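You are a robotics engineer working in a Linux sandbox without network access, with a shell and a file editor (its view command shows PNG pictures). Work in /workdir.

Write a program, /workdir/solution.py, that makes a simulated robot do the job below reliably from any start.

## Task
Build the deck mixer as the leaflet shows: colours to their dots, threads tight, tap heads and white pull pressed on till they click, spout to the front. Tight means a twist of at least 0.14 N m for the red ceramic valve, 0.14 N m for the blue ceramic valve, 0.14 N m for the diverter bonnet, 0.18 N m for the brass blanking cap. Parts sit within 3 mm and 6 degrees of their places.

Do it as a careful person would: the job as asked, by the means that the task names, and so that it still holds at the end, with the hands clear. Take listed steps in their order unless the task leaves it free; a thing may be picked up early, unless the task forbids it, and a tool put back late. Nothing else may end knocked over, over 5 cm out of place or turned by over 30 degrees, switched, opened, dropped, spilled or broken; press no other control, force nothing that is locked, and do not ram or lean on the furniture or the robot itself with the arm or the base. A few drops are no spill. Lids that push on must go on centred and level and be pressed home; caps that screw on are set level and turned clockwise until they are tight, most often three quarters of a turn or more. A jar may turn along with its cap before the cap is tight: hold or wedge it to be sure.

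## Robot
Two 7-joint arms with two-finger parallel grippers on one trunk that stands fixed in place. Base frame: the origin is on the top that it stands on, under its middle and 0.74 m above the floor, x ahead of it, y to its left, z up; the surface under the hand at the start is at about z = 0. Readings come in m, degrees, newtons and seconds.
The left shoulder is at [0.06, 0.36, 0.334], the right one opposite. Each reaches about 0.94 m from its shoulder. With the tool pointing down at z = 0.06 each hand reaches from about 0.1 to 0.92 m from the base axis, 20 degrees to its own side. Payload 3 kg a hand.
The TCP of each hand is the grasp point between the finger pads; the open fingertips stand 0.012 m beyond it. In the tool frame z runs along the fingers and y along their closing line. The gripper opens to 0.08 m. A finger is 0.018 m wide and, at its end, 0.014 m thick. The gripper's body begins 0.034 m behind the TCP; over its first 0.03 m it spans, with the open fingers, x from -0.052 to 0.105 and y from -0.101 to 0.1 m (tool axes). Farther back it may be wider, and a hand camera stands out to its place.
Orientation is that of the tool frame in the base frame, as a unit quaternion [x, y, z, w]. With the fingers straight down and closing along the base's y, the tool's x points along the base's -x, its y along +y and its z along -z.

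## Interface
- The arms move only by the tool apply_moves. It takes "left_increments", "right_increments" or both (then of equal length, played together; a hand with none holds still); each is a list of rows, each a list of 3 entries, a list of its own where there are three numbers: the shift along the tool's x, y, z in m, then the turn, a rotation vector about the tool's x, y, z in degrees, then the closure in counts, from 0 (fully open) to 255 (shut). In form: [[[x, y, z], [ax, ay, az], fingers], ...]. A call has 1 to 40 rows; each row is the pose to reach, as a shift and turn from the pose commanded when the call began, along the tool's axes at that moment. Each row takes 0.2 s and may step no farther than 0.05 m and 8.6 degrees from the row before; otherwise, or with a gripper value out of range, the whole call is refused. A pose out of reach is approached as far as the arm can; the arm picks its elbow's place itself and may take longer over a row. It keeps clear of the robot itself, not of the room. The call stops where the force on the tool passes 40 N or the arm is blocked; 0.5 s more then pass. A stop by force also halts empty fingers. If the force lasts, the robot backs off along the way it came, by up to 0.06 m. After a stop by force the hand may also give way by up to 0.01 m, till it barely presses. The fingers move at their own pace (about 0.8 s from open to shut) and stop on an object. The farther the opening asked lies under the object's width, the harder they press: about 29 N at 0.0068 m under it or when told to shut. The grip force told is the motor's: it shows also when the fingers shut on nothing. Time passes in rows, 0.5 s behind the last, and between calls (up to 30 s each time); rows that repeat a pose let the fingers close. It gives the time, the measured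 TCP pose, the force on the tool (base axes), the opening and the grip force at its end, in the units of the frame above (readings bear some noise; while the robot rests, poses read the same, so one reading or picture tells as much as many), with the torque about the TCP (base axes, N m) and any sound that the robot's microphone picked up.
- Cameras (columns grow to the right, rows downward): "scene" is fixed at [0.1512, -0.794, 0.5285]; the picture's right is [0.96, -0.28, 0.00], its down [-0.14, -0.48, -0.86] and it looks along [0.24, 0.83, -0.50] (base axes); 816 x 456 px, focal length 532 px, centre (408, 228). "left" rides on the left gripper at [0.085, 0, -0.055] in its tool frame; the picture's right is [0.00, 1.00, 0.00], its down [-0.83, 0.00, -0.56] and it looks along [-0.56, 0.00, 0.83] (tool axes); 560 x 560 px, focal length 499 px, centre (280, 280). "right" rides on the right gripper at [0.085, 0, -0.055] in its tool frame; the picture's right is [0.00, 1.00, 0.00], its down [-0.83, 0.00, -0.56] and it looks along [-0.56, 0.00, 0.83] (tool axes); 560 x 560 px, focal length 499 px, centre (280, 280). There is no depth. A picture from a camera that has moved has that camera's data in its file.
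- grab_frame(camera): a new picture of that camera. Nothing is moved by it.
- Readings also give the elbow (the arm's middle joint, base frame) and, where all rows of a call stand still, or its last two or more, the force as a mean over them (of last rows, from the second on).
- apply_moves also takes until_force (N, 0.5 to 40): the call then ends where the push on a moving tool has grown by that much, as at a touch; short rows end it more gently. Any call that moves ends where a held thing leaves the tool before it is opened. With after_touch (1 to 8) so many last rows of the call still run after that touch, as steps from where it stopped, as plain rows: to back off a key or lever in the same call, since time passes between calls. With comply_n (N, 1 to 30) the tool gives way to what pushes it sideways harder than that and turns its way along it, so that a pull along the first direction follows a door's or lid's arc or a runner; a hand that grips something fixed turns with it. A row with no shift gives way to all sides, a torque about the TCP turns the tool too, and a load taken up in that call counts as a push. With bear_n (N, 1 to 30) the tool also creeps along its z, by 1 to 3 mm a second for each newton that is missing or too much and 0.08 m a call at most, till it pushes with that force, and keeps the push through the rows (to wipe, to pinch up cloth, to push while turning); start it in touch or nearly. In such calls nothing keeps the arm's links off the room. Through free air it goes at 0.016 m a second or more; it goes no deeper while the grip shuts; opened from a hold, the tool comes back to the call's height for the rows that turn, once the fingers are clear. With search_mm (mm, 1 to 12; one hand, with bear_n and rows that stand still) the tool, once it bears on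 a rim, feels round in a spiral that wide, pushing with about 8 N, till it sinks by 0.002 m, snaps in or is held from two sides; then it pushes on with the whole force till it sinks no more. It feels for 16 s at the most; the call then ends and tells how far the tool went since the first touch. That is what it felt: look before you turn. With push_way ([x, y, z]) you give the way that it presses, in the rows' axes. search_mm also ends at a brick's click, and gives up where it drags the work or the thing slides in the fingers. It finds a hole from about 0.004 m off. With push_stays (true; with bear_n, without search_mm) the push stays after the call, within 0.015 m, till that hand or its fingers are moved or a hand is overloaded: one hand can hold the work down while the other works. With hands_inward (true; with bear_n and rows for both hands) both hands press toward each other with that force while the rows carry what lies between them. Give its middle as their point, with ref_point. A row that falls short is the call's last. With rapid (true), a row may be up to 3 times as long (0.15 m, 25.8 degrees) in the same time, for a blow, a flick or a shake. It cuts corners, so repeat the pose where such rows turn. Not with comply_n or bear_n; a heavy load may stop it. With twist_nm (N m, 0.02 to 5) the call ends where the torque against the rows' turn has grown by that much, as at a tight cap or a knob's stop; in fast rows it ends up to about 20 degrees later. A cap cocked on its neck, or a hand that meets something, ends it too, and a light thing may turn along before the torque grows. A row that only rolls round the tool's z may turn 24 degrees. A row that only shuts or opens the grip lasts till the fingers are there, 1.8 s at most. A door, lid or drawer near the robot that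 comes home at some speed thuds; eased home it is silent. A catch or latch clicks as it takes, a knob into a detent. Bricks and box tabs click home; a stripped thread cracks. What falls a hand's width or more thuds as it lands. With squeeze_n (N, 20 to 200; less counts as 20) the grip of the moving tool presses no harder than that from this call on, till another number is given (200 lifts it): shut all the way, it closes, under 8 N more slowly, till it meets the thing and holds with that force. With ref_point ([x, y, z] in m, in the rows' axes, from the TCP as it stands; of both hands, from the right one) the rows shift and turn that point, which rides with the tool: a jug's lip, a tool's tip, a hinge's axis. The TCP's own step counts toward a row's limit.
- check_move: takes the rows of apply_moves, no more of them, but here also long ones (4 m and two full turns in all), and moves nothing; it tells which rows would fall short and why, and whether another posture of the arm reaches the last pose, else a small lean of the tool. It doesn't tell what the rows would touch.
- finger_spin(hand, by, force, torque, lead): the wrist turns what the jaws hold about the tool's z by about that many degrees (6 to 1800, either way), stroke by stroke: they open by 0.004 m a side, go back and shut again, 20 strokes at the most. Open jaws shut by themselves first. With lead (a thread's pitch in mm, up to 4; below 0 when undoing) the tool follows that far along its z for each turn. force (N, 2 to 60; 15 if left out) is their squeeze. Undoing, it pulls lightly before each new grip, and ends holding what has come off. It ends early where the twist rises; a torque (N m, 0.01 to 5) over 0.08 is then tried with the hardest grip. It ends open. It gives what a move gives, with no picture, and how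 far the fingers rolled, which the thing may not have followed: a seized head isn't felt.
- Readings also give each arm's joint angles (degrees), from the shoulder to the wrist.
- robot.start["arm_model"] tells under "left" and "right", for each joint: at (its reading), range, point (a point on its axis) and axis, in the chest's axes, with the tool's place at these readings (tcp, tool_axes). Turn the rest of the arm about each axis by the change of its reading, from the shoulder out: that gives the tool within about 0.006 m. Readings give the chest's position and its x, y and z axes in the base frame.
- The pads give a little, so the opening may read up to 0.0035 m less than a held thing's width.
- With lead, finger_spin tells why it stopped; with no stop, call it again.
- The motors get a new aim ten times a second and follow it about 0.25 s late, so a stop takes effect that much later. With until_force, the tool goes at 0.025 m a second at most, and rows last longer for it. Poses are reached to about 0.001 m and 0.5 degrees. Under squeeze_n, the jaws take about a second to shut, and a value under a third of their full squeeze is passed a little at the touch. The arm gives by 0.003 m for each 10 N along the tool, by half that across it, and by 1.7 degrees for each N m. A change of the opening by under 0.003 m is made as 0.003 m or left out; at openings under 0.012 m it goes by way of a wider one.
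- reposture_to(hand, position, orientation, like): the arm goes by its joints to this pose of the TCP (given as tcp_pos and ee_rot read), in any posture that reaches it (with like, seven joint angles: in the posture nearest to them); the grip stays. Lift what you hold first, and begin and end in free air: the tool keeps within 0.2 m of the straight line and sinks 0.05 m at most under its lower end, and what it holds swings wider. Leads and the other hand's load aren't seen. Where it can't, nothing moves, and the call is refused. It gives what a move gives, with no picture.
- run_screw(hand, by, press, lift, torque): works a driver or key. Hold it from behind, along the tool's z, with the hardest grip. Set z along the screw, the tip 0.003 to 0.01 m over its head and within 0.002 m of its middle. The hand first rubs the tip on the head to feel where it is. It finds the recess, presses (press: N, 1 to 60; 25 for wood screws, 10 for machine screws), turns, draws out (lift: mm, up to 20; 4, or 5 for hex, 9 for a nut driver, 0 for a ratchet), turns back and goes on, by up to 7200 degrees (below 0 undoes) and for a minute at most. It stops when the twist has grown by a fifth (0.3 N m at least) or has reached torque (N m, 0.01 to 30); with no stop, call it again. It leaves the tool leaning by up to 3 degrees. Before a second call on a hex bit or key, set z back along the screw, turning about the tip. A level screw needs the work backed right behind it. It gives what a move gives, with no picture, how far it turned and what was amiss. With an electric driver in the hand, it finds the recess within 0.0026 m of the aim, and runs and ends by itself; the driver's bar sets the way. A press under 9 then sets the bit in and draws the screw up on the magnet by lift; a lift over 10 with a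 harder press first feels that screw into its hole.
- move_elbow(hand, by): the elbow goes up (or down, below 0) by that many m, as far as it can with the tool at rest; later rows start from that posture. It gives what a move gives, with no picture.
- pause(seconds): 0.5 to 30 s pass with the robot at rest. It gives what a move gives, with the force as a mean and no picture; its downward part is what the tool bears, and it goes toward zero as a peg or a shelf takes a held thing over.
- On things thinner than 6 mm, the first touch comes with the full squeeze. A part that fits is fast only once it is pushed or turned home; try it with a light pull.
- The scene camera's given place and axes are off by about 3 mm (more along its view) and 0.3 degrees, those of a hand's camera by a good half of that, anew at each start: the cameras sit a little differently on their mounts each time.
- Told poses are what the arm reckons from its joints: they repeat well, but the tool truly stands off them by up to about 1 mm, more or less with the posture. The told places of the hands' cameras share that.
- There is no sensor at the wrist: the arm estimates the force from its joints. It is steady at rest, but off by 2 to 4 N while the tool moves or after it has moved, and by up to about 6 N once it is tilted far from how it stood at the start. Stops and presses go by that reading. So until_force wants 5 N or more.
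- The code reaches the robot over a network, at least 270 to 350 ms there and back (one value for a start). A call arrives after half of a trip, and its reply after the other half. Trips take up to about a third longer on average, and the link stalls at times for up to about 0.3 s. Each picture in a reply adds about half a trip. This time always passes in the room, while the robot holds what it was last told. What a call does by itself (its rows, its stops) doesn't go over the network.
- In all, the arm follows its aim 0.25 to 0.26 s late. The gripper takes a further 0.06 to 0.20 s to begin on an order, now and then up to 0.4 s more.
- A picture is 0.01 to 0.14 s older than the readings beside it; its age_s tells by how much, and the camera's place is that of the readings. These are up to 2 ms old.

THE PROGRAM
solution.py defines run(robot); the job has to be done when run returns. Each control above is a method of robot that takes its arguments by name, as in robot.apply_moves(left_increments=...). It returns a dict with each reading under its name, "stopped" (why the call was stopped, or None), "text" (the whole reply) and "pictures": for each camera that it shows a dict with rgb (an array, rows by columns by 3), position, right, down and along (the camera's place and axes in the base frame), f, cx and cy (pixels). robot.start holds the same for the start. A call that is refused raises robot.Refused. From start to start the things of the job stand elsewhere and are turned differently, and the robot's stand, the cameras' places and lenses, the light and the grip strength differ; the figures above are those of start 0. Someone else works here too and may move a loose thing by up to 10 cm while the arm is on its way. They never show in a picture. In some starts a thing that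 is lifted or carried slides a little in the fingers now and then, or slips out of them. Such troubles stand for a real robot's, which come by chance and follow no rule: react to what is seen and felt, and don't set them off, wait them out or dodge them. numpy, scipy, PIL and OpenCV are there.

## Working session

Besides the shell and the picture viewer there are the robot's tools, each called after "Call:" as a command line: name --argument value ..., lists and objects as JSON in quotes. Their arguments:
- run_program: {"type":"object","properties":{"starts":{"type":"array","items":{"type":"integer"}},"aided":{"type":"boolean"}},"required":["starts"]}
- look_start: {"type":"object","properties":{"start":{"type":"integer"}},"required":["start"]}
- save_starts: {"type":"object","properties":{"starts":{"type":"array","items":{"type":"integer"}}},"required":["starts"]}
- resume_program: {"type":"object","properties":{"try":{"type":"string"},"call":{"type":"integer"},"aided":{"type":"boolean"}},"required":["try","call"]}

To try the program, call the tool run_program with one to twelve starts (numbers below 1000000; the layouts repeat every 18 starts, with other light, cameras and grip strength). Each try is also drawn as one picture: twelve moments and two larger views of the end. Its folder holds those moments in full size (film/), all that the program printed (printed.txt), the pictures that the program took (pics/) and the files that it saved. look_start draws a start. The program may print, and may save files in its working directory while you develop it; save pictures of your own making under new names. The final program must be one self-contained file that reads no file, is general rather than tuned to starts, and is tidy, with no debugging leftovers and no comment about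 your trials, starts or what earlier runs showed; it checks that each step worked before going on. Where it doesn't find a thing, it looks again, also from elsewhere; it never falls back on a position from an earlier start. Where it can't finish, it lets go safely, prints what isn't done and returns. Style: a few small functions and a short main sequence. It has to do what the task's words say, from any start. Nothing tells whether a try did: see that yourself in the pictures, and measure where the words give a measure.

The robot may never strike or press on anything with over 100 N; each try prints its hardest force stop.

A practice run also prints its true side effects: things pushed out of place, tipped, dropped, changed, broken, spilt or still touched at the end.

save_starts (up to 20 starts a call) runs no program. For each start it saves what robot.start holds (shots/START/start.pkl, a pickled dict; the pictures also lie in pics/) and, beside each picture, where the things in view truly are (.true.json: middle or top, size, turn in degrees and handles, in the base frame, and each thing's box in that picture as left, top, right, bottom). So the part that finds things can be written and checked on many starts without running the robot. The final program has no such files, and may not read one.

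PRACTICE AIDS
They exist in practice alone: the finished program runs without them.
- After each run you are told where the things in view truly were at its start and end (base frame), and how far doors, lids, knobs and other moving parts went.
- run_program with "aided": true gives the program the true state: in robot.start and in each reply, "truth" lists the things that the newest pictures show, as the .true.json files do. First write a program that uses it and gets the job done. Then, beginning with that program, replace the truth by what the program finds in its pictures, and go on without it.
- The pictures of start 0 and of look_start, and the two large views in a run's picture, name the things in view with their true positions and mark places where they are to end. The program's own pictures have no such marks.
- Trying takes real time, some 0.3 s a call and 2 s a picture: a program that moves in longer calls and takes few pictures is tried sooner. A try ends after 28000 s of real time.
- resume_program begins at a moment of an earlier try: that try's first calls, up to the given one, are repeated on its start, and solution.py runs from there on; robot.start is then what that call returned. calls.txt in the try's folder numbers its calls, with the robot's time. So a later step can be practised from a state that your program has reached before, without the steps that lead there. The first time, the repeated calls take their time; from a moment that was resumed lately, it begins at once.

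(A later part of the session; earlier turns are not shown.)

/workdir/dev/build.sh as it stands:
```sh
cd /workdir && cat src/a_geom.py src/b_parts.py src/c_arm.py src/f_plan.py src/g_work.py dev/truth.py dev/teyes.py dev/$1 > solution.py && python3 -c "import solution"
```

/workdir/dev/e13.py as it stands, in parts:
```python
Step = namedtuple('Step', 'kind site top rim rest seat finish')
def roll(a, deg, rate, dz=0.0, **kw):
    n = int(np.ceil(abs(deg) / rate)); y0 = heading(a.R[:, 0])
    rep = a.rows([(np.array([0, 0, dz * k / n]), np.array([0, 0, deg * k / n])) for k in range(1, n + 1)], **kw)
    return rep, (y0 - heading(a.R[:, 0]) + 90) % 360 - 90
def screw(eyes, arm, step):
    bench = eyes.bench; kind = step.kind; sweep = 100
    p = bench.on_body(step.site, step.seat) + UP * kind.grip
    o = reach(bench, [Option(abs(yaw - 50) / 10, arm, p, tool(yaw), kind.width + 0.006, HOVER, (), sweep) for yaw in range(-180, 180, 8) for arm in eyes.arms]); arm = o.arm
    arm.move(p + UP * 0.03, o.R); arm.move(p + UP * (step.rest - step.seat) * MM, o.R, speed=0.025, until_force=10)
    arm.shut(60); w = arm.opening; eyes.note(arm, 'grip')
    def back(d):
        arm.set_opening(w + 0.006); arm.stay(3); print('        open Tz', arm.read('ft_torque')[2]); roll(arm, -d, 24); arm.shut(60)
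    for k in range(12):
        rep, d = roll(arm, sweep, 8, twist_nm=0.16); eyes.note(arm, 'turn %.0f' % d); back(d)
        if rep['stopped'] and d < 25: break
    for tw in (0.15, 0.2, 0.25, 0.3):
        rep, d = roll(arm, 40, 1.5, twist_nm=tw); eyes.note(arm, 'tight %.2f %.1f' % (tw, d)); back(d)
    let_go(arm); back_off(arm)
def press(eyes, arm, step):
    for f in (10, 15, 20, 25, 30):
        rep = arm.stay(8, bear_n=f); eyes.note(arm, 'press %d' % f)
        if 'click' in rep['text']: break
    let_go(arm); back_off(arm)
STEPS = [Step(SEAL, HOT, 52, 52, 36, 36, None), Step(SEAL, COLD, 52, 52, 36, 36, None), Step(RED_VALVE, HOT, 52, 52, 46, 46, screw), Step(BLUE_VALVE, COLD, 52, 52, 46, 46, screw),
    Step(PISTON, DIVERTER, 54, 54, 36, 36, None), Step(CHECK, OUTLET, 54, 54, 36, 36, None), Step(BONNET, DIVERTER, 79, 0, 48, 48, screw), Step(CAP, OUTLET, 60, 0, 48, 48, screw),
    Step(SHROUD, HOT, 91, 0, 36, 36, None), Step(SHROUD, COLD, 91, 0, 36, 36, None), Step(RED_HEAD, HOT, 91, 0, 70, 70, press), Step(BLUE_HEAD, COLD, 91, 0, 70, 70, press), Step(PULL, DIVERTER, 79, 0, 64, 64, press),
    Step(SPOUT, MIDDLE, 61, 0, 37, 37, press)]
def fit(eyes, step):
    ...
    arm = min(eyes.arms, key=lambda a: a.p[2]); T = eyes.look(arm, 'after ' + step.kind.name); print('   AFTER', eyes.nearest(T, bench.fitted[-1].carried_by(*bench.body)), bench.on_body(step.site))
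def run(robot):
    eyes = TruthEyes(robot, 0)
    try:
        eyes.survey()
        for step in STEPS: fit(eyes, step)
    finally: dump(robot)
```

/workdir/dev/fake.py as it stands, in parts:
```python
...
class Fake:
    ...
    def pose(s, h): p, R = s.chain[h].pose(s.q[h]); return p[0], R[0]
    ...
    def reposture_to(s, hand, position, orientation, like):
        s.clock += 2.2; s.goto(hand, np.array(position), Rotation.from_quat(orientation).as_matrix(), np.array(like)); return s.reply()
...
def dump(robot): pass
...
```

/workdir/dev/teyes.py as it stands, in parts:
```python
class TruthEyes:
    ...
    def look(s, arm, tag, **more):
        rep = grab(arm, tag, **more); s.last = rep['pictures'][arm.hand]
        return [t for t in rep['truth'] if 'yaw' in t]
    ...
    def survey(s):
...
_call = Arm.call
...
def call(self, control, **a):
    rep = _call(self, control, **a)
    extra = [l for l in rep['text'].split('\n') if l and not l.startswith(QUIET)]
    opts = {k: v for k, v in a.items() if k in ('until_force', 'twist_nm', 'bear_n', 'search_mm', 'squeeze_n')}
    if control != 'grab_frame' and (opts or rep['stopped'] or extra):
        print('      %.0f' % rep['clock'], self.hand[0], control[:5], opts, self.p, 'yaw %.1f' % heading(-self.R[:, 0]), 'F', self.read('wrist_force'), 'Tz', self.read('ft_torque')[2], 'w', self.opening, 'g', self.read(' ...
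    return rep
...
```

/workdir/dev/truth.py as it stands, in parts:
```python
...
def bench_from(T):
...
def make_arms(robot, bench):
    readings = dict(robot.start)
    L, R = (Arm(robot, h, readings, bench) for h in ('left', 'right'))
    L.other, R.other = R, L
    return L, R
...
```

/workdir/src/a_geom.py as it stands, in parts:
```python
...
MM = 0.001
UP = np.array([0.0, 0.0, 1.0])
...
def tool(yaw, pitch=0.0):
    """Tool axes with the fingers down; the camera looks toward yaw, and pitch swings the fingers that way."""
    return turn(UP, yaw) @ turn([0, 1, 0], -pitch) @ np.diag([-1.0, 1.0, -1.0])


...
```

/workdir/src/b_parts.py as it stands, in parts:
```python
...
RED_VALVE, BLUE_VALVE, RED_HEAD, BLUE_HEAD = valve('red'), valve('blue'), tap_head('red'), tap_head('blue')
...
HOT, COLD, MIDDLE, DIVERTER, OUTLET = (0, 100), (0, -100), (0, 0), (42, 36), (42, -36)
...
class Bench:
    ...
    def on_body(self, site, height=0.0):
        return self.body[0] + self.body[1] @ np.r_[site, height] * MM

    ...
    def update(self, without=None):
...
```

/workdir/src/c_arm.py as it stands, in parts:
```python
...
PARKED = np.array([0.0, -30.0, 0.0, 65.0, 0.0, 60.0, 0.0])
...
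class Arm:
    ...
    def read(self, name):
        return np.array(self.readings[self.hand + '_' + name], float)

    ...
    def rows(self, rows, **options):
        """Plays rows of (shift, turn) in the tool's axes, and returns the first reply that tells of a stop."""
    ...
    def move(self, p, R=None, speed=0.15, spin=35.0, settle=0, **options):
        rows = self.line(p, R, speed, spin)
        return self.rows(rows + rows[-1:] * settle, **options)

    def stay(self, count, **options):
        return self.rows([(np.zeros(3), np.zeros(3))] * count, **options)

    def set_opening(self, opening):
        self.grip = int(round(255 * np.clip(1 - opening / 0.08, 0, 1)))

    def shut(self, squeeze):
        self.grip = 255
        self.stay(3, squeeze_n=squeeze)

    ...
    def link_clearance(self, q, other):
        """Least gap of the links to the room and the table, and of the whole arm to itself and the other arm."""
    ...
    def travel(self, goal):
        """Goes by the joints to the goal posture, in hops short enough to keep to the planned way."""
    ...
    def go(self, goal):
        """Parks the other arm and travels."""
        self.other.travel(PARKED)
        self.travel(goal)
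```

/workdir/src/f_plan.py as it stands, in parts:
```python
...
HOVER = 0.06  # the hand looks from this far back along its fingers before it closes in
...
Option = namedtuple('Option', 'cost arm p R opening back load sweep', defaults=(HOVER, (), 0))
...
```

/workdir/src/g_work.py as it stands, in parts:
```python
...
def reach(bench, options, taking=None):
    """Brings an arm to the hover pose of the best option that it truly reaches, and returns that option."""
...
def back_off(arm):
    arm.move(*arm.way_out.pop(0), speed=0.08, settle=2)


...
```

View /workdir/runs/022_start10/film.png

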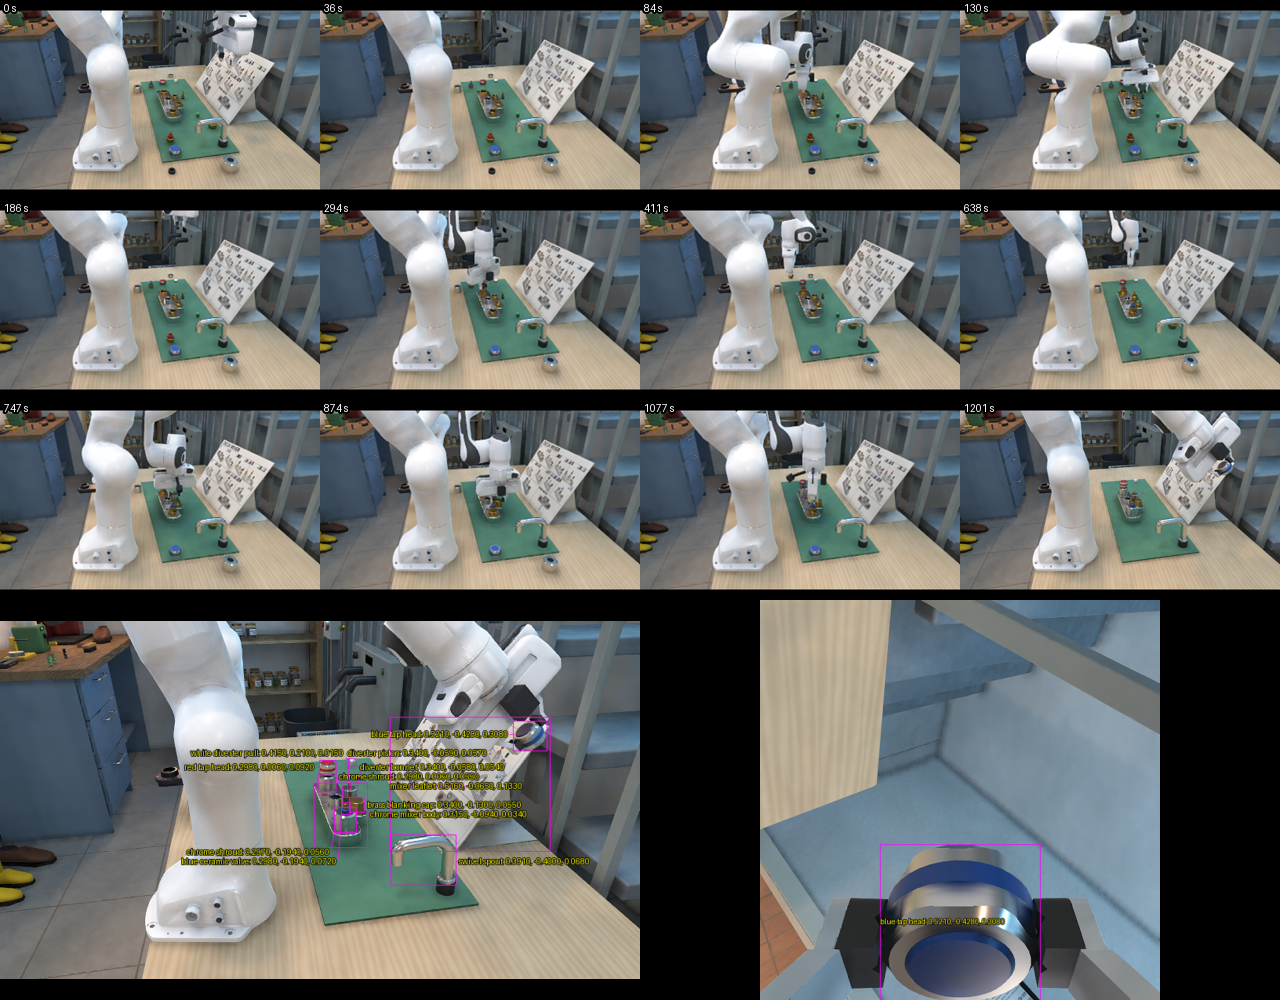

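```bash
cd /workdir && python3 - <<'E'
s=open('dev/e13.py').read()
a=s.index('def screw('); b=s.index('def press(')
s=s[:a]+'''def screw(eyes, arm, step):
    bench = eyes.bench; kind = step.kind; sweep = 100
    p = bench.on_body(step.site, step.seat) + UP * kind.grip
    o = reach(bench, [Option(abs(yaw - 50) / 10, arm, p + UP * 0.003, tool(yaw), kind.width + 0.006, HOVER, (), sweep) for yaw in range(-180, 180, 8) for arm in eyes.arms]); arm = o.arm
    z = (step.rest - step.seat) * MM
    arm.move(p + UP * 0.03, o.R); arm.move(p + UP * z, o.R, speed=0.025, until_force=10)
    def state(tag):
        T = eyes.look(arm, 'screw'); t = [t for t in T if t['name'] == kind.name]; b = [t for t in T if 'body' in t['name']]
        print('   STATE', tag, [(t['foot_top_z'], t['yaw']) for t in t], [(t['centre'], t['yaw']) for t in b])
    def release():
        t0 = arm.read('ft_torque')[2]; arm.set_opening(kind.width + 0.006); arm.stay(3); return t0 - arm.read('ft_torque')[2]
    total = 0
    for k in range(20):
        arm.shut(60)
        rep, d = roll(arm, sweep, 8, dz=min(z, 0.0004), twist_nm=0.3); t = release(); total += d; z = max(0, z - 0.0015 * d / 360)
        state('turn %.0f total %.0f torque %.2f' % (d, total, t)); arm.move(p + UP * z, o.R, spin=40) if d < 8 else arm.rows([(arm.R.T @ (p + UP * z - arm.p) * i / 5, np.array([0, 0, -d * i / 5])) for i in range(1, 6)])
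        if rep['stopped'] or abs(t) > 0.12: break
    for k in range(10):
        arm.shut(60); rep, d = roll(arm, 4 + k, 2); t = release(); state('mini %.1f torque %.2f' % (d, t))
        if 'crack' in rep['text']: break
    arm.set_opening(kind.width + 0.008); arm.stay(3); back_off(arm)
'''+s[b:]
s=s.replace("if 'click' in rep['text']","if 'heard' in rep['text']")
s=s.replace("Step(RED_VALVE, HOT, 52, 52, 46, 46, screw)","Step(RED_VALVE, HOT, 52, 52, 51, 46, screw)").replace("Step(BLUE_VALVE, COLD, 52, 52, 46, 46, screw)","Step(BLUE_VALVE, COLD, 52, 52, 51, 46, screw)").replace("79, 0, 48, 48, screw","79, 0, 48, 44, screw").replace("60, 0, 48, 48, screw","60, 0, 47.5, 43, screw").replace("70, 70, press","83, 78, press")
open('dev/e13.py','w').write(s)
a=s.index('def run(')
s=s[:a]+'''def run(robot):
    eyes = TruthEyes(robot, 0); eyes.note = lambda *a: None
    try:
        eyes.survey()
        for i in (0, 2, 4, 6, 5, 7, 8, 10, 12, 13): fit(eyes, STEPS[i])
        R = eyes.arms[1]
        for k in range(3):
            R.go(np.array([-38., 0., 33., 150., 151., -11., 53.])); R.go(np.array([22., 0., 2., 150., -1., 25., 24.]))
    finally: dump(robot)
'''
open('dev/e14.py','w').write(s)
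s=open('dev/teyes.py').read()
s=s.replace("    rep = _call(self, control, **a)\n","    try: rep = _call(self, control, **a)\n    except Trouble as t: print('REFUSED', t, self.q, np.round(a.get('like', 0)), self.p, a.get('position')); raise\n")
open('dev/teyes.py','w').write(s)
E
sh dev/build.sh e14.py; python3 dev/fake.py 8 2>&1 | grep  "TAKE\|!!!\|===\|Error\|line" | cut -c1-170 | tail -90
```

```text
=== layout 8
TAKE black seat seal [0.165 0.052 0.   ] tilt 0
TAKE red ceramic valve [ 0.255 -0.345  0.006] tilt 0
TAKE diverter piston [ 0.39  -0.118  0.006] tilt 0
TAKE diverter bonnet [0.322 0.251 0.006] tilt 0
TAKE green check valve [ 0.478 -0.314  0.006] tilt 0
TAKE brass blanking cap [ 0.441 -0.092  0.006] tilt 0
TAKE chrome shroud [0.314 0.129 0.006] tilt 0
TAKE red tap head [0.33  0.19  0.006] tilt 0
TAKE white diverter pull [0.429 0.203 0.006] tilt 0
TAKE swivel spout [ 0.4403 -0.4     0.006 ] tilt 3
=== done 8 clock 712 cpu 23
```

Call:
run_program --starts '[8,26]' --aided true

```text
start 8: the program crashed; ended at 116 s after 70 calls; force stops 0; side effects: mixer red valve is still touched; picture: runs/023_start8/film.png
truly, at the start (base frame, m): chrome mixer body middle [0.317, -0.095, 0.034], turned -90.0 degrees; black seat seal middle [0.165, 0.052, 0.005], turned 67.0 degrees; chrome shroud middle [0.314, 0.129, 0.025], turned -6.0 degrees; black seat seal middle [0.255, -0.28, 0.011], turned -90.0 degrees; chrome shroud middle [0.362, -0.518, 0.019], turned 51.0 degrees; diverter piston middle [0.39, -0.118, 0.028], turned 16.0 degrees; green check valve middle [0.478, -0.314, 0.018], turned 76.0 degrees; swivel spout middle [0.391, -0.4, 0.068], turned -90.0 degrees; red ceramic valve middle [0.255, -0.345, 0.029], turned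 -90.0 degrees; red tap head middle [0.33, 0.19, 0.019], turned -90.0 degrees; blue ceramic valve middle [0.255, 0.155, 0.029], turned -90.0 degrees; blue tap head middle [0.255, -0.415, 0.019], turned -90.0 degrees; diverter bonnet middle [0.322, 0.251, 0.014], turned -32.0 degrees; white diverter pull middle [0.429, 0.203, 0.015], turned 141.0 degrees; brass blanking cap middle [0.441, -0.092, 0.017], turned -87.0 degrees; mixer leaflet middle [0.622, -0.072, 0.133], turned -90.0 degrees
truly, at the end (base frame, m): chrome shroud middle [0.314, 0.129, 0.025], turned -6.0 degrees; black seat seal middle [0.255, -0.28, 0.011], turned -90.0 degrees; chrome shroud middle [0.362, -0.518, 0.019], turned 51.0 degrees; green check valve middle [0.478, -0.314, 0.018], turned 76.0 degrees; swivel spout middle [0.391, -0.4, 0.068], turned -90.0 degrees; red ceramic valve middle [0.255, -0.346, 0.065], turned -90.0 degrees; red tap head middle [0.33, 0.19, 0.019], turned -90.0 degrees; blue ceramic valve middle [0.255, 0.155, 0.029], turned -90.0 degrees; blue tap head middle [0.255, -0.415, 0.019], turned -90.0 degrees; diverter bonnet middle [0.322, 0.251, 0.014], turned -32.0 degrees; green parts board middle [0.345, -0.095, 0.015], turned -90.0 degrees
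  
   held [0.166, 0.051, 0.065] 67.0 1 off [-0.     -0.0006  0.0006] tilt 0
   plan c34 right [ 57.   4.   0. 149.  -0.  27.  57.] [0.2996 0.0051 0.07  ] yaw -0 lean 0 entry 0.000 0.1s
   held [0.299, 0.005, 0.118] 22.0 0 off [ 0.0001 -0.0004 -0.0007] tilt 0
      85 r apply {'until_force': 8} [0.2999 0.0055 0.0643] yaw 0.0 F [-1.8 -0.5  2.2] Tz -0.02 w 0.0199 g 28.3  
   short by -0.0000
   AFTER {'name': 'black seat seal', 'centre': [0.3, 0.005, 0.041], 'size': [0.022, 0.022, 0.01], 'yaw': 22.0, 'tilt': 0, 'foot_top_z': [0.036, 0.046]} [0.2995 0.005  0.    ]
   plan c15 left [ 56.  -3.   0. 151.   0.  32.  56.] [0.2995 0.005  0.104 ] yaw -0 lean 0 entry 0.000 0.2s
   plan c4 right [ 57.  -1.   0. 149.  -0.  32.  57.] [0.2995 0.005  0.104 ] yaw -0 lean 0 entry 0.000 0.0s
TAKE red ceramic valve [ 0.255 -0.345  0.006] tilt 0
   plan c167 right [-35.   8.  49. 163. 154. -14.  24.] [ 0.255 -0.345  0.041] yaw -165 lean 0 entry 0.000 1.3s
   refine [0.255, -0.345, 0.029] -90.0 0 moved [0. 0. 0.]
      109 r apply {'until_force': 10} [ 0.2547 -0.3447  0.0405] yaw -164.8 F [-1.2 -0.8  1.3] Tz -0.09 w 0.043 g 0.0  
      112 r apply {'squeeze_n': 30} [ 0.2547 -0.3448  0.0405] yaw -164.8 F [-0.8 -0.8  1.9] Tz -0.13 w 0.0171 g 26.5  
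   held [0.255, -0.345, 0.065] -90.0 0 off [-0.0004  0.      0.0006] tilt 1
   plan c21 right [ 59.   0.  -3. 150.   0.  29.  57.] [0.2994 0.0049 0.0911] yaw -0 lean 0 entry 0.000 0.4s
Traceback (most recent call last):
  File "solution.py", line 892, in run
    for i in (0, 2, 4, 6, 5, 7, 8, 10, 12, 13): fit(eyes, STEPS[i])
                                                ~~~^^^^^^^^^^^^^^^^
  File "solution.py", line 881, in fit
    short = insert(eyes, arm, held, step); print('   short by %.4f' % short)
  File "solution.py", line 709, in insert
    option = reach(bench, fitting_options(bench, arm, held, bench.on_body(step.site) + UP * low))
  File "solution.py", line 601, in reach
    arm.go(plan.posture)
    ~~~~~~^^^^^^^^^^^^^^
  File "solution.py", line 474, in go
    self.travel(goal)
    ~~~~~~~~~~~^^^^^^
  File "solution.py", line 454, in travel
    path = self.path_to(goal, barred)
  File "solution.py", line 446, in path_to
    raise Trouble('no clear way for the arm')
<run_path>.Trouble: no clear way for the arm

start 26: the program crashed; ended at 130 s after 78 calls; force stops 0; side effects: mixer red valve is still touched; picture: runs/023_start26/film.png
truly, at the start (base frame, m): chrome mixer body middle [0.317, -0.095, 0.034], turned -90.0 degrees; chrome shroud middle [0.314, 0.129, 0.025], turned -6.0 degrees; black seat seal middle [0.255, -0.28, 0.011], turned -90.0 degrees; chrome shroud middle [0.362, -0.518, 0.019], turned 51.0 degrees; diverter piston middle [0.39, -0.118, 0.028], turned 16.0 degrees; green check valve middle [0.478, -0.314, 0.018], turned 76.0 degrees; swivel spout middle [0.391, -0.4, 0.068], turned -90.0 degrees; red ceramic valve middle [0.255, -0.345, 0.029], turned -90.0 degrees; red tap head middle [0.33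, 0.19, 0.019], turned -90.0 degrees; blue ceramic valve middle [0.255, 0.155, 0.029], turned -90.0 degrees; blue tap head middle [0.255, -0.415, 0.019], turned -90.0 degrees; diverter bonnet middle [0.322, 0.251, 0.014], turned -32.0 degrees; white diverter pull middle [0.429, 0.203, 0.015], turned 141.0 degrees; brass blanking cap middle [0.441, -0.092, 0.017], turned -87.0 degrees; mixer leaflet middle [0.622, -0.072, 0.133], turned -90.0 degrees
truly, at the end (base frame, m): chrome mixer body middle [0.317, -0.095, 0.034], turned -90.0 degrees; black seat seal middle [0.299, 0.005, 0.041], turned 23.0 degrees; chrome shroud middle [0.314, 0.129, 0.025], turned -6.0 degrees; black seat seal middle [0.255, -0.28, 0.011], turned -90.0 degrees; chrome shroud middle [0.362, -0.518, 0.019], turned 51.0 degrees; diverter piston middle [0.39, -0.118, 0.028], turned 16.0 degrees; green check valve middle [0.478, -0.314, 0.018], turned 76.0 degrees; swivel spout middle [0.391, -0.4, 0.068], turned -90.0 degrees; red ceramic valve middle [0.511, -0.189, 0.33], turned -32.0 degrees; red tap head middle [0.33, 0.19, 0.019], turned -90.0 degrees; blue ceramic valve middle [0.255, 0.155, 0.029], turned -90.0 degrees; blue tap head middle [0.255, -0.415, 0.019], turned -90.0 degrees; diverter bonnet middle [0.322, 0.251, 0.014], turned -32.0 degrees; white diverter pull middle [0.429, 0.203, 0.015], turned 141.0 degrees; brass blanking cap middle [0.441, -0.092, 0.017], turned -87.0 degrees; mixer leaflet middle [0.622, -0.072, 0.133], turned -90.0 degrees
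und no way there; nothing moved [ -7.  -10.3  38.1 150.8 147.9 -20.7  23.7] [ 14.  -7.  26. 150.  99.  -4.  34.] [ 0.3936 -0.2758  0.2044] [0.4707714136912655, -0.15943931974541148, 0.2277894747093775]
REFUSED reposture_to was refused: it found no way there; nothing moved [  1.6 -14.3  25.8 147.1 158.  -26.8   9.3] [ 21.  -9.  16. 148. 105.  -8.  25.] [ 0.393  -0.2756  0.2441] [0.48886236970189956, -0.18160710162465243, 0.2633532500444825]
REFUSED reposture_to was refused: it found no way there; nothing moved [ 27.  -18.    8.1 147.6 104.2  -8.5  22.3] [ 43.  -9.   3. 148.  53.  11.  39.] [ 0.5017 -0.193   0.3379] [0.44366751801517124, -0.021973390509751334, 0.27144686765822024]
Traceback (most recent call last):
  File "solution.py", line 325, in call
    reply = getattr(self.robot, control)(**arguments)
Refused: it found no way there; nothing moved

During handling of the above exception, another exception occurred:

Traceback (most recent call last):
  File "solution.py", line 892, in run
    for i in (0, 2, 4, 6, 5, 7, 8, 10, 12, 13): fit(eyes, STEPS[i])
                                                ~~~^^^^^^^^^^^^^^^^
  File "solution.py", line 881, in fit
    short = insert(eyes, arm, held, step); print('   short by %.4f' % short)
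  File "solution.py", line 709, in insert
    option = reach(bench, fitting_options(bench, arm, held, bench.on_body(step.site) + UP * low))
  File "solution.py", line 601, in reach
    arm.go(plan.posture)
    ~~~~~~^^^^^^^^^^^^^^
  File "solution.py", line 474, in go
    self.travel(goal)
    ~~~~~~~~~~~^^^^^^
  File "solution.py", line 459, in travel
    reply = self.call('reposture_to', hand=self.hand, position=p[0].tolist(), like=q.tolist(),
  File "solution.py", line 822, in call
    try: rep = _call(self, control, **a)
               ~~~~~^^^^^^^^^^^^^^^^^^^^
  File "solution.py", line 327, in call
    raise Trouble(f'{control} was refused: {refusal}')
<run_path>.Trouble: reposture_to was refused: it found no way there; nothing moved
```

```bash
cd /workdir && for d in $(ls -d runs/* | tail -2); do echo $d; grep "TAKE\|STATE\|heard\|short\|AFTER\|REFUSED\|bear_n\|rror\|rouble\|TROUBLE" $d/printed.txt | sed "s/'size'.*'yaw'//" | cut -c1-170; done
```

```text
runs/023_start26
TAKE black seat seal [0.165 0.052 0.   ] tilt 0
   short by -0.0003
   AFTER {'name': 'black seat seal', 'centre': [0.299, 0.005, 0.041], : 23.0, 'tilt': 0, 'foot_top_z': [0.036, 0.046]} [0.2995 0.005  0.    ]
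TAKE red ceramic valve [ 0.255 -0.345  0.006] tilt 0
REFUSED reposture_to was refused: it found no way there; nothing moved [-28.6   7.2  41.3 162.1 158.5 -13.4  18.4] [  2.  -9.  12. 164. 159. -21.  18.] [ 0.2548 -0.3455  
REFUSED reposture_to was refused: it found no way there; nothing moved [ -7.  -10.3  38.1 150.8 147.9 -20.7  23.7] [ 14.  -7.  26. 150.  99.  -4.  34.] [ 0.3936 -0.2758  
REFUSED reposture_to was refused: it found no way there; nothing moved [  1.6 -14.3  25.8 147.1 158.  -26.8   9.3] [ 21.  -9.  16. 148. 105.  -8.  25.] [ 0.393  -0.2756  
REFUSED reposture_to was refused: it found no way there; nothing moved [ 27.  -18.    8.1 147.6 104.2  -8.5  22.3] [ 43.  -9.   3. 148.  53.  11.  39.] [ 0.5017 -0.193   
    short = insert(eyes, arm, held, step); print('   short by %.4f' % short)
    raise Trouble(f'{control} was refused: {refusal}')
<run_path>.Trouble: reposture_to was refused: it found no way there; nothing moved
runs/023_start8
TAKE black seat seal [0.165 0.052 0.   ] tilt 0
   short by -0.0000
   AFTER {'name': 'black seat seal', 'centre': [0.3, 0.005, 0.041], : 22.0, 'tilt': 0, 'foot_top_z': [0.036, 0.046]} [0.2995 0.005  0.    ]
TAKE red ceramic valve [ 0.255 -0.345  0.006] tilt 0
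    short = insert(eyes, arm, held, step); print('   short by %.4f' % short)
    raise Trouble('no clear way for the arm')
<run_path>.Trouble: no clear way for the arm
```

```bash
cd /workdir && cat > dev/e15.py <<'E'
def run(robot):
    np.set_printoptions(precision=2, suppress=True, linewidth=200)
    b = bench_from(robot.start['truth']); L, R = make_arms(robot, b); out = []
    seed = int(abs(robot.start['left_tcp_pos'][0]) * 1e4) + int(robot.start['pictures']['left']['rgb'].sum() % 1000); rng = np.random.default_rng(seed)
    for a in (L, R):
        a.move(a.p * [1, 1, 0] + UP * 0.36); a.move(np.r_[min(a.p[0], 0.46), a.p[1:]])
    L.travel(PARKED); a = R; n = 0
    while n < 110:
        q = a.q + rng.uniform(-1, 1, 7) * [25, 15, 25, 15, 70, 30, 40] * rng.choice([0.5, 1, 2])
        if not (-40 < q[0] < 60 and -40 < q[1] < 20 and abs(q[2]) < 50 and 110 < q[3] < 168 and abs(q[4]) < 159 and -28 < q[5] < 45 and -150 < q[6] < 110): continue
        path = np.linspace(a.q, q, 12); p, Rt = a.chain.pose(path)
        if p[:, 2].min() < 0.22 or p[:, 0].max() > 0.56 or (p[:, 0] > 0.45).any() and p[:, 2].min() < 0.36 or a.link_clearance(path, L.q).min() < 0.02: continue
        q0 = a.q; n += 1
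        try: robot_reply = robot.reposture_to(hand=a.hand, position=p[-1].tolist(), like=q.tolist(), orientation=Rotation.from_matrix(Rt[-1]).as_quat().tolist()); a.readings.update(robot_reply); res = 'ok'
        except robot.Refused as e: res = str(e)
        out.append((q0, q, a.q, res, a.link_clearance(path, L.q).min())); print(q0.round(0), q.round(0), res[:30], (a.q - q).round(0) if res == 'ok' else '', '%.3f' % out[-1][-1])
    pickle.dump((robot.start['arm_model'], out), open('hops.pkl', 'wb'))
E
sh dev/build.sh e15.py
```

```text
(no output)
```

Call:
run_program --starts '[8,26,44,62,80,98]' --aided true

```text
start 8: the program ran to its end; ended at 221 s after 116 calls; force stops 0; side effects: none; picture: runs/024_start8/film.png
truly, at the start (base frame, m): chrome mixer body middle [0.317, -0.095, 0.034], turned -90.0 degrees; black seat seal middle [0.165, 0.052, 0.005], turned 67.0 degrees; chrome shroud middle [0.314, 0.129, 0.025], turned -6.0 degrees; black seat seal middle [0.255, -0.28, 0.011], turned -90.0 degrees; chrome shroud middle [0.362, -0.518, 0.019], turned 51.0 degrees; diverter piston middle [0.39, -0.118, 0.028], turned 16.0 degrees; green check valve middle [0.478, -0.314, 0.018], turned 76.0 degrees; swivel spout middle [0.391, -0.4, 0.068], turned -90.0 degrees; red ceramic valve middle [0.255, -0.345, 0.029], turned -90.0 degrees; red tap head middle [0.33, 0.19, 0.019], turned -90.0 degrees; blue ceramic valve middle [0.255, 0.155, 0.029], turned -90.0 degrees; blue tap head middle [0.255, -0.415, 0.019], turned -90.0 degrees; diverter bonnet middle [0.322, 0.251, 0.014], turned -32.0 degrees; white diverter pull middle [0.429, 0.203, 0.015], turned 141.0 degrees; brass blanking cap middle [0.441, -0.092, 0.017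], turned -87.0 degrees; mixer leaflet middle [0.622, -0.072, 0.133], turned -90.0 degrees
truly, at the end (base frame, m): chrome mixer body middle [0.317, -0.095, 0.034], turned -90.0 degrees; black seat seal middle [0.165, 0.052, 0.005], turned 67.0 degrees; chrome shroud middle [0.314, 0.129, 0.025], turned -6.0 degrees; black seat seal middle [0.255, -0.28, 0.011], turned -90.0 degrees; chrome shroud middle [0.362, -0.518, 0.019], turned 51.0 degrees; diverter piston middle [0.39, -0.118, 0.028], turned 16.0 degrees; green check valve middle [0.478, -0.314, 0.018], turned 76.0 degrees; swivel spout middle [0.391, -0.4, 0.068], turned -90.0 degrees; red ceramic valve middle [0.255, -0.345, 0.029], turned -90.0 degrees; red tap head middle [0.33, 0.19, 0.019], turned -90.0 degrees; blue ceramic valve middle [0.255, 0.155, 0.029], turned -90.0 degrees; blue tap head middle [0.255, -0.415, 0.019], turned -90.0 degrees; diverter bonnet middle [0.322, 0.251, 0.014], turned -32.0 degrees; white diverter pull middle [0.429, 0.203, 0.015], turned 141.0 degrees; brass blanking cap middle [0.441, -0.092, 0.017], turned -87.0 degrees
 0.205
[-25. -17. -36. 134.  88.  -3.  57.] [-12. -14. -36. 133. 104. -26.  53.] ok [-1.  0.  1. -0.  1.  0. -1.] 0.181
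[-13. -14. -35. 133. 105. -26.  53.] [ -7.  -7. -34. 131.  98. -19.  45.] ok [-2.  0.  2. -1.  2.  0. -2.] 0.182
[ -9.  -7. -32. 130. 100. -19.  43.] [ -5. -11. -24. 123. 107. -24.  61.] ok [ 0. -0. -0. -0.  0. -0.  0.] 0.183
[ -4. -11. -24. 123. 107. -25.  61.] [  0. -13. -31. 122. 109. -25.  57.] ok [-0. -0. -0. -0.  1. -0. -1.] 0.183
[  0. -13. -31. 122. 110. -25.  55.] [  0. -16. -20. 126.  93. -14.  62.] ok [ 2.  0. -2. -2.  5. -1. -6.] 0.183
[  2. -16. -22. 124.  98. -15.  56.] [  4. -15. -18. 128. 116. -20.  70.] ok [ 1. -0. -1.  0. -1. -1.  1.] 0.190
[  6. -16. -19. 128. 115. -21.  71.] [ -1. -12. -24. 131.  97.  -6.  65.] ok [-0. -0.  0.  1. -2.  0.  2.] 0.189
[ -1. -12. -23. 131.  95.  -6.  67.] [-24. -19. -39. 140. 141.  17.  59.] ok [-1. -0.  0.  0. -0.  0.  0.] 0.175
[-24. -19. -38. 140. 140.  17.  59.] [-29. -12. -24. 131. 136.   6.  79.] ok [ 0. -0. -0. -0.  0.  0. -0.] 0.175
[-28. -12. -24. 130. 136.   6.  78.] [-35. -13. -45. 127. 141. -12.  72.] ok [ 0. -0.  0.  1. -4.  0.  4.] 0.200
[-35. -13. -45. 128. 137. -12.  76.] [-33.  -1. -23. 141. 126. -27.  79.] ok [ 3. -0. -3.  0. -1.  0.  1.] 0.180
[-30.  -1. -26. 141. 125. -26.  80.] [-35.  -6. -16. 147. 109. -24.  83.] ok [ 6. -0. -7. -0.  0. -1. -1.] 0.177
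[-29.  -6. -22. 147. 110. -25.  82.] [-35. -12. -22. 141. 140. -10.  76.] ok [ -0.  -0.   2.   2. -11.   0.  13.] 0.170
[-35. -13. -20. 143. 130. -10.  88.] [-32. -18. -17. 140. 155.  -6.  83.] ok [ 0. -0. -0.  0. -0. -0.  0.] 0.173
[-32. -19. -17. 140. 154.  -6.  84.] [-14. -19. -37. 153. 108. -20.  70.] ok [-1.  0.  1.  0.  0.  0. -1.] 0.125
[-15. -19. -36. 153. 108. -20.  69.] [-28. -18. -22. 145.  64.  -3.  95.] ok [-1.  0.  1. -0.  1.  1. -1.] 0.125
[-30. -18. -21. 145.  65.  -2.  94.] [-13. -12.  -2. 140. 128. -23.  78.] ok [-0.  0.  0.  0. -1. -0.  1.] 0.186
[-14. -12.  -2. 140. 127. -23.  79.] [-25. -18. -11. 140. 156. -22.  76.] ok [ 0.  0.  0. -0. -0. -0.  1.] 0.162
[-25. -18. -11. 140. 156. -22.  77.] [-24. -19. -12. 137. 126. -20.  60.] ok [ 2. -0. -1. -0. -1. -1.  1.] 0.162
[-22. -19. -14. 136. 125. -21.  60.] [-31. -23. -15. 132. 126. -11.  47.] ok [ 1. -1. -0.  2. -9. -0. 10.] 0.189
[-30. -24. -16. 134. 117. -11.  57.] [-26. -29. -22. 132.  89.  -4.  49.] ok [ 0. -0. -0.  0. -0. -0.  1.] 0.201
[-26. -29. -22. 132.  89.  -4.  50.] [ -2. -37.  -7. 133.  87. -21.  56.] ok [-1. -0.  0. -0.  1.  0. -1.] 0.188

start 26: the simulator could not run this start; take another

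start 44: the program ran to its end; ended at 213 s after 116 calls; force stops 0; side effects: none; picture: runs/024_start44/film.png
truly, at the start (base frame, m): chrome mixer body middle [0.316, -0.095, 0.034], turned -90.0 degrees; chrome shroud middle [0.314, 0.129, 0.025], turned -6.0 degrees; black seat seal middle [0.255, -0.28, 0.011], turned -90.0 degrees; chrome shroud middle [0.362, -0.518, 0.019], turned 51.0 degrees; diverter piston middle [0.39, -0.118, 0.028], turned 16.0 degrees; green check valve middle [0.478, -0.314, 0.018], turned 76.0 degrees; swivel spout middle [0.391, -0.4, 0.068], turned -90.0 degrees; red ceramic valve middle [0.255, -0.345, 0.029], turned -90.0 degrees; red tap head middle [0.33, 0.19, 0.019], turned -90.0 degrees; blue ceramic valve middle [0.255, 0.155, 0.029], turned -90.0 degrees; blue tap head middle [0.255, -0.415, 0.019], turned -90.0 degrees; diverter bonnet middle [0.322, 0.251, 0.014], turned -32.0 degrees; white diverter pull middle [0.429, 0.203, 0.015], turned 141.0 degrees; brass blanking cap middle [0.441, -0.092, 0.017], turned -87.0 degrees; mixer leaflet middle [0.622, -0.072, 0.133], turned -90.0 degrees; green parts board middle [0.345, -0.095, 0.015], turned -90.0 degrees
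truly, at the end (base frame, m): chrome mixer body middle [0.316, -0.095, 0.034], turned -90.0 degrees; black seat seal middle [0.165, 0.052, 0.005], turned 67.0 degrees; chrome shroud middle [0.314, 0.129, 0.025], turned -6.0 degrees; black seat seal middle [0.255, -0.28, 0.011], turned -90.0 degrees; chrome shroud middle [0.362, -0.518, 0.019], turned 51.0 degrees; diverter piston middle [0.39, -0.118, 0.028], turned 16.0 degrees; green check valve middle [0.478, -0.314, 0.018], turned 76.0 degrees; swivel spout middle [0.391, -0.4, 0.068], turned -90.0 degrees; red ceramic valve middle [0.255, -0.345, 0.029], turned -90.0 degrees; red tap head middle [0.33, 0.19, 0.019], turned -90.0 degrees; blue ceramic valve middle [0.255, 0.155, 0.029], turned -90.0 degrees; blue tap head middle [0.255, -0.415, 0.019], turned -90.0 degrees; diverter bonnet middle [0.322, 0.251, 0.014], turned -32.0 degrees; white diverter pull middle [0.429, 0.203, 0.015], turned 141.0 degrees; brass blanking cap middle [0.441, -0.092, 0.017], turned -87.0 degrees; green parts board middle [0.345, -0.095, 0.015], turned -90.0 degrees
 23.  14.] ok [-1. -0.  0.  0.  1. -0. -1.] 0.119
[  4. -35.   3. 144. -58.  23.  13.] [  9. -34.   4. 140. -86.  26.  19.] ok [-1.  0.  0. -0.  1. -0. -0.] 0.119
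[  9. -34.   5. 140. -86.  26.  19.] [  4. -37.  30. 125. -68.   2.  26.] ok [ 2.  1. -1. -0. -2.  1.  1.] 0.122
[  5. -36.  28. 125. -70.   2.  27.] [ 15. -35.  34. 124. -99. -11.  30.] ok [ 1.  0. -1. -0. -1.  0.  1.] 0.155
[  16.  -35.   33.  124. -100.  -10.   31.] [  19.  -32.   43.  129. -107.    4.   30.] ok [-1. -1.  1.  0. -0. -0.  1.] 0.145
[  19.  -33.   43.  130. -107.    4.   30.] [ 30. -27.  44. 128. -88.  18.  26.] ok [ 0. -0. -0.  0.  0. -0. -0.] 0.091
[ 30. -28.  44. 128. -87.  18.  26.] [  26.  -29.   26.  129. -144.   -4.   26.] ok [ 3.  0. -3.  1.  6.  1. -7.] 0.092
[  28.  -29.   23.  130. -138.   -3.   19.] [  40.  -33.   29.  127. -147.  -10.   21.] ok [ 0. -0. -1.  2.  8.  0. -8.] 0.125
[  41.  -34.   28.  129. -139.   -9.   12.] [  36.  -34.   31.  125. -116.   -7.   11.] ok [ 0.  0. -0.  0.  2.  0. -2.] 0.092
[  36.  -34.   31.  125. -114.   -7.    9.] [ 23. -35.  42. 127. -62.   9. -22.] ok [ 0.  0. -0.  0.  0. -0. -1.] 0.082
[ 23. -35.  42. 127. -62.   8. -23.] [ 35. -11.  16. 139.  61. -18.   7.] ok [ 1. -0. -1.  1. -2. -0.  2.] 0.096
[ 35. -12.  15. 140.  58. -18.  10.] [ 12. -17.  40. 134. 138. -20.  52.] ok [ 2.  0. -1.  0. -2. -0.  2.] 0.190
[ 14. -17.  39. 134. 136. -21.  54.] [ 53. -38.  -1. 123.  32. -11. 103.] ok [ 0.  0.  0. -0.  1. -0. -1.] 0.189
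[ 54. -38.  -1. 122.  33. -11. 102.] [ 53. -36.  10. 118.   9. -22.  85.] ok [ 1.  0.  0. -0.  4. -0. -4.] 0.187
[ 54. -35.  11. 118.  13. -23.  81.] [ 48. -34.  22. 123.  28.  -8.  85.] ok [-0. -0. -0.  0. -3. -0.  3.] 0.150
[ 47. -34.  22. 124.  25.  -9.  89.] [ 31. -23.  45. 129.  -3. -13.  73.] ok [ 1.  0.  1. -0.  7. -0. -7.] 0.050
[ 32. -23.  46. 129.   4. -13.  66.] [ 31. -27.  34. 133. -26. -13.  57.] ok [  2.   0.   1.   1.  13.   0. -12.] 0.050
[ 32. -27.  35. 134. -13. -12.  45.] [ 16. -28.  20. 154. -80.  15.  52.] ok [-0. -0.  0.  0.  0. -0. -0.] 0.086
[ 16. -28.  21. 154. -80.  14.  51.] [  6. -36.  29. 157. -67.  -0.  56.] ok [-1. -1.  1.  1.  3. -0. -3.] 0.069
[  5. -36.  30. 157. -63.  -0.  53.] [ 11. -35.  21. 162. -95. -10.  60.] ok [-2. -1.  2.  1.  4. -1. -4.] 0.056
[  9. -36.  22. 163. -91. -11.  57.] [ 16. -33.  22. 165. -77.  -9.  42.] ok [ 1. -0. -0.  1.  3.  0. -3.] 0.030
[ 16. -33.  21. 166. -74.  -8.  39.] [  30.  -33.   16.  160. -125.  -11.   29.] ok [ 1.  0. -1. -0. -1.  0.  1.] 0.026

start 62: the simulator could not run this start; take another

start 80: the program ran to its end; ended at 214 s after 116 calls; force stops 0; side effects: none; picture: runs/024_start80/film.png
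truly, at the start (base frame, m): chrome mixer body middle [0.316, -0.095, 0.034], turned -90.0 degrees; black seat seal middle [0.165, 0.052, 0.005], turned 67.0 degrees; chrome shroud middle [0.314, 0.129, 0.025], turned -6.0 degrees; black seat seal middle [0.255, -0.28, 0.011], turned -90.0 degrees; chrome shroud middle [0.362, -0.518, 0.019], turned 51.0 degrees; diverter piston middle [0.39, -0.118, 0.028], turned 16.0 degrees; green check valve middle [0.478, -0.314, 0.018], turned 76.0 degrees; swivel spout middle [0.391, -0.4, 0.068], turned -90.0 degrees; red ceramic valve middle [0.255, -0.345, 0.029], turned -90.0 degrees; red tap head middle [0.33, 0.19, 0.019], turned -90.0 degrees; blue ceramic valve middle [0.255, 0.155, 0.029], turned -90.0 degrees; blue tap head middle [0.255, -0.415, 0.019], turned -90.0 degrees; diverter bonnet middle [0.322, 0.251, 0.014], turned -32.0 degrees; white diverter pull middle [0.429, 0.203, 0.015], turned 141.0 degrees; brass blanking cap middle [0.441, -0.092, 0.017], turned -87.0 degrees; mixer leaflet middle [0.622, -0.072, 0.133], turned -90.0 degrees
truly, at the end (base frame, m): chrome mixer body middle [0.316, -0.095, 0.034], turned -90.0 degrees; black seat seal middle [0.165, 0.052, 0.005], turned 67.0 degrees; chrome shroud middle [0.314, 0.129, 0.025], turned -6.0 degrees; chrome shroud middle [0.362, -0.518, 0.019], turned 51.0 degrees; green check valve middle [0.478, -0.314, 0.018], turned 76.0 degrees; swivel spout middle [0.391, -0.4, 0.068], turned -90.0 degrees; red tap head middle [0.33, 0.19, 0.019], turned -90.0 degrees; blue ceramic valve middle [0.255, 0.155, 0.029], turned -90.0 degrees; diverter bonnet middle [0.322, 0.251, 0.014], turned -32.0 degrees; white diverter pull middle [0.429, 0.203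, 0.015], turned 141.0 degrees; mixer leaflet middle [0.622, -0.072, 0.133], turned -90.0 degrees; green parts board middle [0.345, -0.095, 0.015], turned -90.0 degrees
0.  2.] 0.185
[ 32. -33.  38. 135. 127. -10.  69.] [ 20. -31.  27. 146. 117.  -1.  84.] ok [ 0.  0. -0.  0. -2.  0.  2.] 0.187
[ 20. -31.  27. 146. 115.  -1.  86.] [ 12. -28.  43. 141.  88. -19.  80.] ok [ 1.  1. -1. -0. -0. -1. -0.] 0.187
[ 13. -27.  42. 141.  88. -20.  80.] [ 24. -30.  46. 141. 100. -23.  75.] ok [-1. -0.  1.  0. -0.  0.  1.] 0.186
[ 23. -30.  47. 141. 100. -23.  75.] [ 28. -29.  43. 137.  94. -22.  66.] ok [ 0.  0. -0. -0.  0. -0. -0.] 0.186
[ 29. -28.  42. 137.  94. -22.  66.] [ 28. -34.  40. 138.  71. -12.  64.] ok [ 1.  1. -1. -1.  3. -1. -4.] 0.186
[ 29. -34.  40. 137.  74. -13.  60.] [ 32. -30.  39. 139.  80.  -7.  78.] ok [-0.  0.  0. -0.  0.  0. -0.] 0.194
[ 31. -30.  39. 139.  80.  -7.  78.] [ 19. -26.  35. 130.  49.   1.  62.] ok [-0. -0.  0.  0. -1.  0.  0.] 0.196
[ 19. -26.  36. 130.  48.   1.  62.] [  9. -21.  24. 134.  61.   3.  64.] ok [ 1.  0. -1.  0. -1. -0.  0.] 0.202
[ 10. -21.  24. 134.  61.   3.  64.] [ -6. -24.  41. 128.  65.  13.  70.] ok [ 2.  0. -1.  0. -1. -1.  1.] 0.201
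[ -5. -23.  40. 128.  64.  12.  71.] [ -7. -31.  41. 132.  35.  22.  70.] ok [ 0.  0. -0. -0. -0. -0. -0.] 0.194
[ -7. -30.  41. 132.  35.  22.  70.] [-18. -35.  42. 135.  26.  18.  71.] ok [ 0.  0. -0.  0.  0. -0. -0.] 0.187
[-17. -35.  42. 136.  26.  18.  71.] [ -5. -38.  47. 142.  -2.  26.  75.] ok [-0. -0.  0. -0.  0.  0. -0.] 0.159
[ -5. -38.  47. 142.  -1.  26.  75.] [  5. -34.  44. 148.  27.  14.  72.] ok [-0. -0.  0. -0. -0.  0.  0.] 0.160
[  4. -34.  44. 148.  27.  14.  72.] [-14. -27.  48. 153. -14.  41.  56.] ok [-0. -0.  0. -0.  0.  0. -0.] 0.125
[-14. -27.  49. 153. -14.  41.  56.] [ -6. -33.  42. 159.   6.  42.  40.] ok [ 1.  0. -1. -0. -1. -0.  0.] 0.120
[ -5. -33.  41. 159.   6.  42.  40.] [ 13. -34.  29. 146.  58.  23.  32.] ok [ 2.  0. -1.  0. -1. -1.  1.] 0.121
[ 14. -34.  27. 146.  57.  22.  33.] [  5. -11.  47. 145.  41.  37. -10.] ok [-1. -0.  1.  0.  1.  0. -1.] 0.179
[  4. -11.  48. 145.  41.  37. -10.] [  6. -18.  37. 152.  70.  42.   8.] ok [-1. -0.  1. -0.  0.  0.  0.] 0.171
[  5. -19.  38. 152.  70.  42.   8.] [ -3. -18.  38. 156.  94.  44.  -5.] ok [ 2.  0. -2.  0. -0. -0. -0.] 0.148
[ -1. -17.  36. 156.  94.  44.  -5.] [ -7. -21.  38. 152.  91.  42. -25.] ok [ 2.  0. -2.  0. -0. -1. -0.] 0.149
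[ -5. -20.  36. 153.  91.  41. -25.] [  5. -26.  43. 154. 102.  39. -24.] ok [-0.  0.  0. -0. -0. -0.  0.] 0.154
[  5. -26.  43. 154. 102.  38. -24.] [ 18. -16.  29. 151.  67.  11. -56.] ok [ 1.  0. -1.  0. -0. -0.  0.] 0.155

start 98: the simulator could not run this start; take another
```

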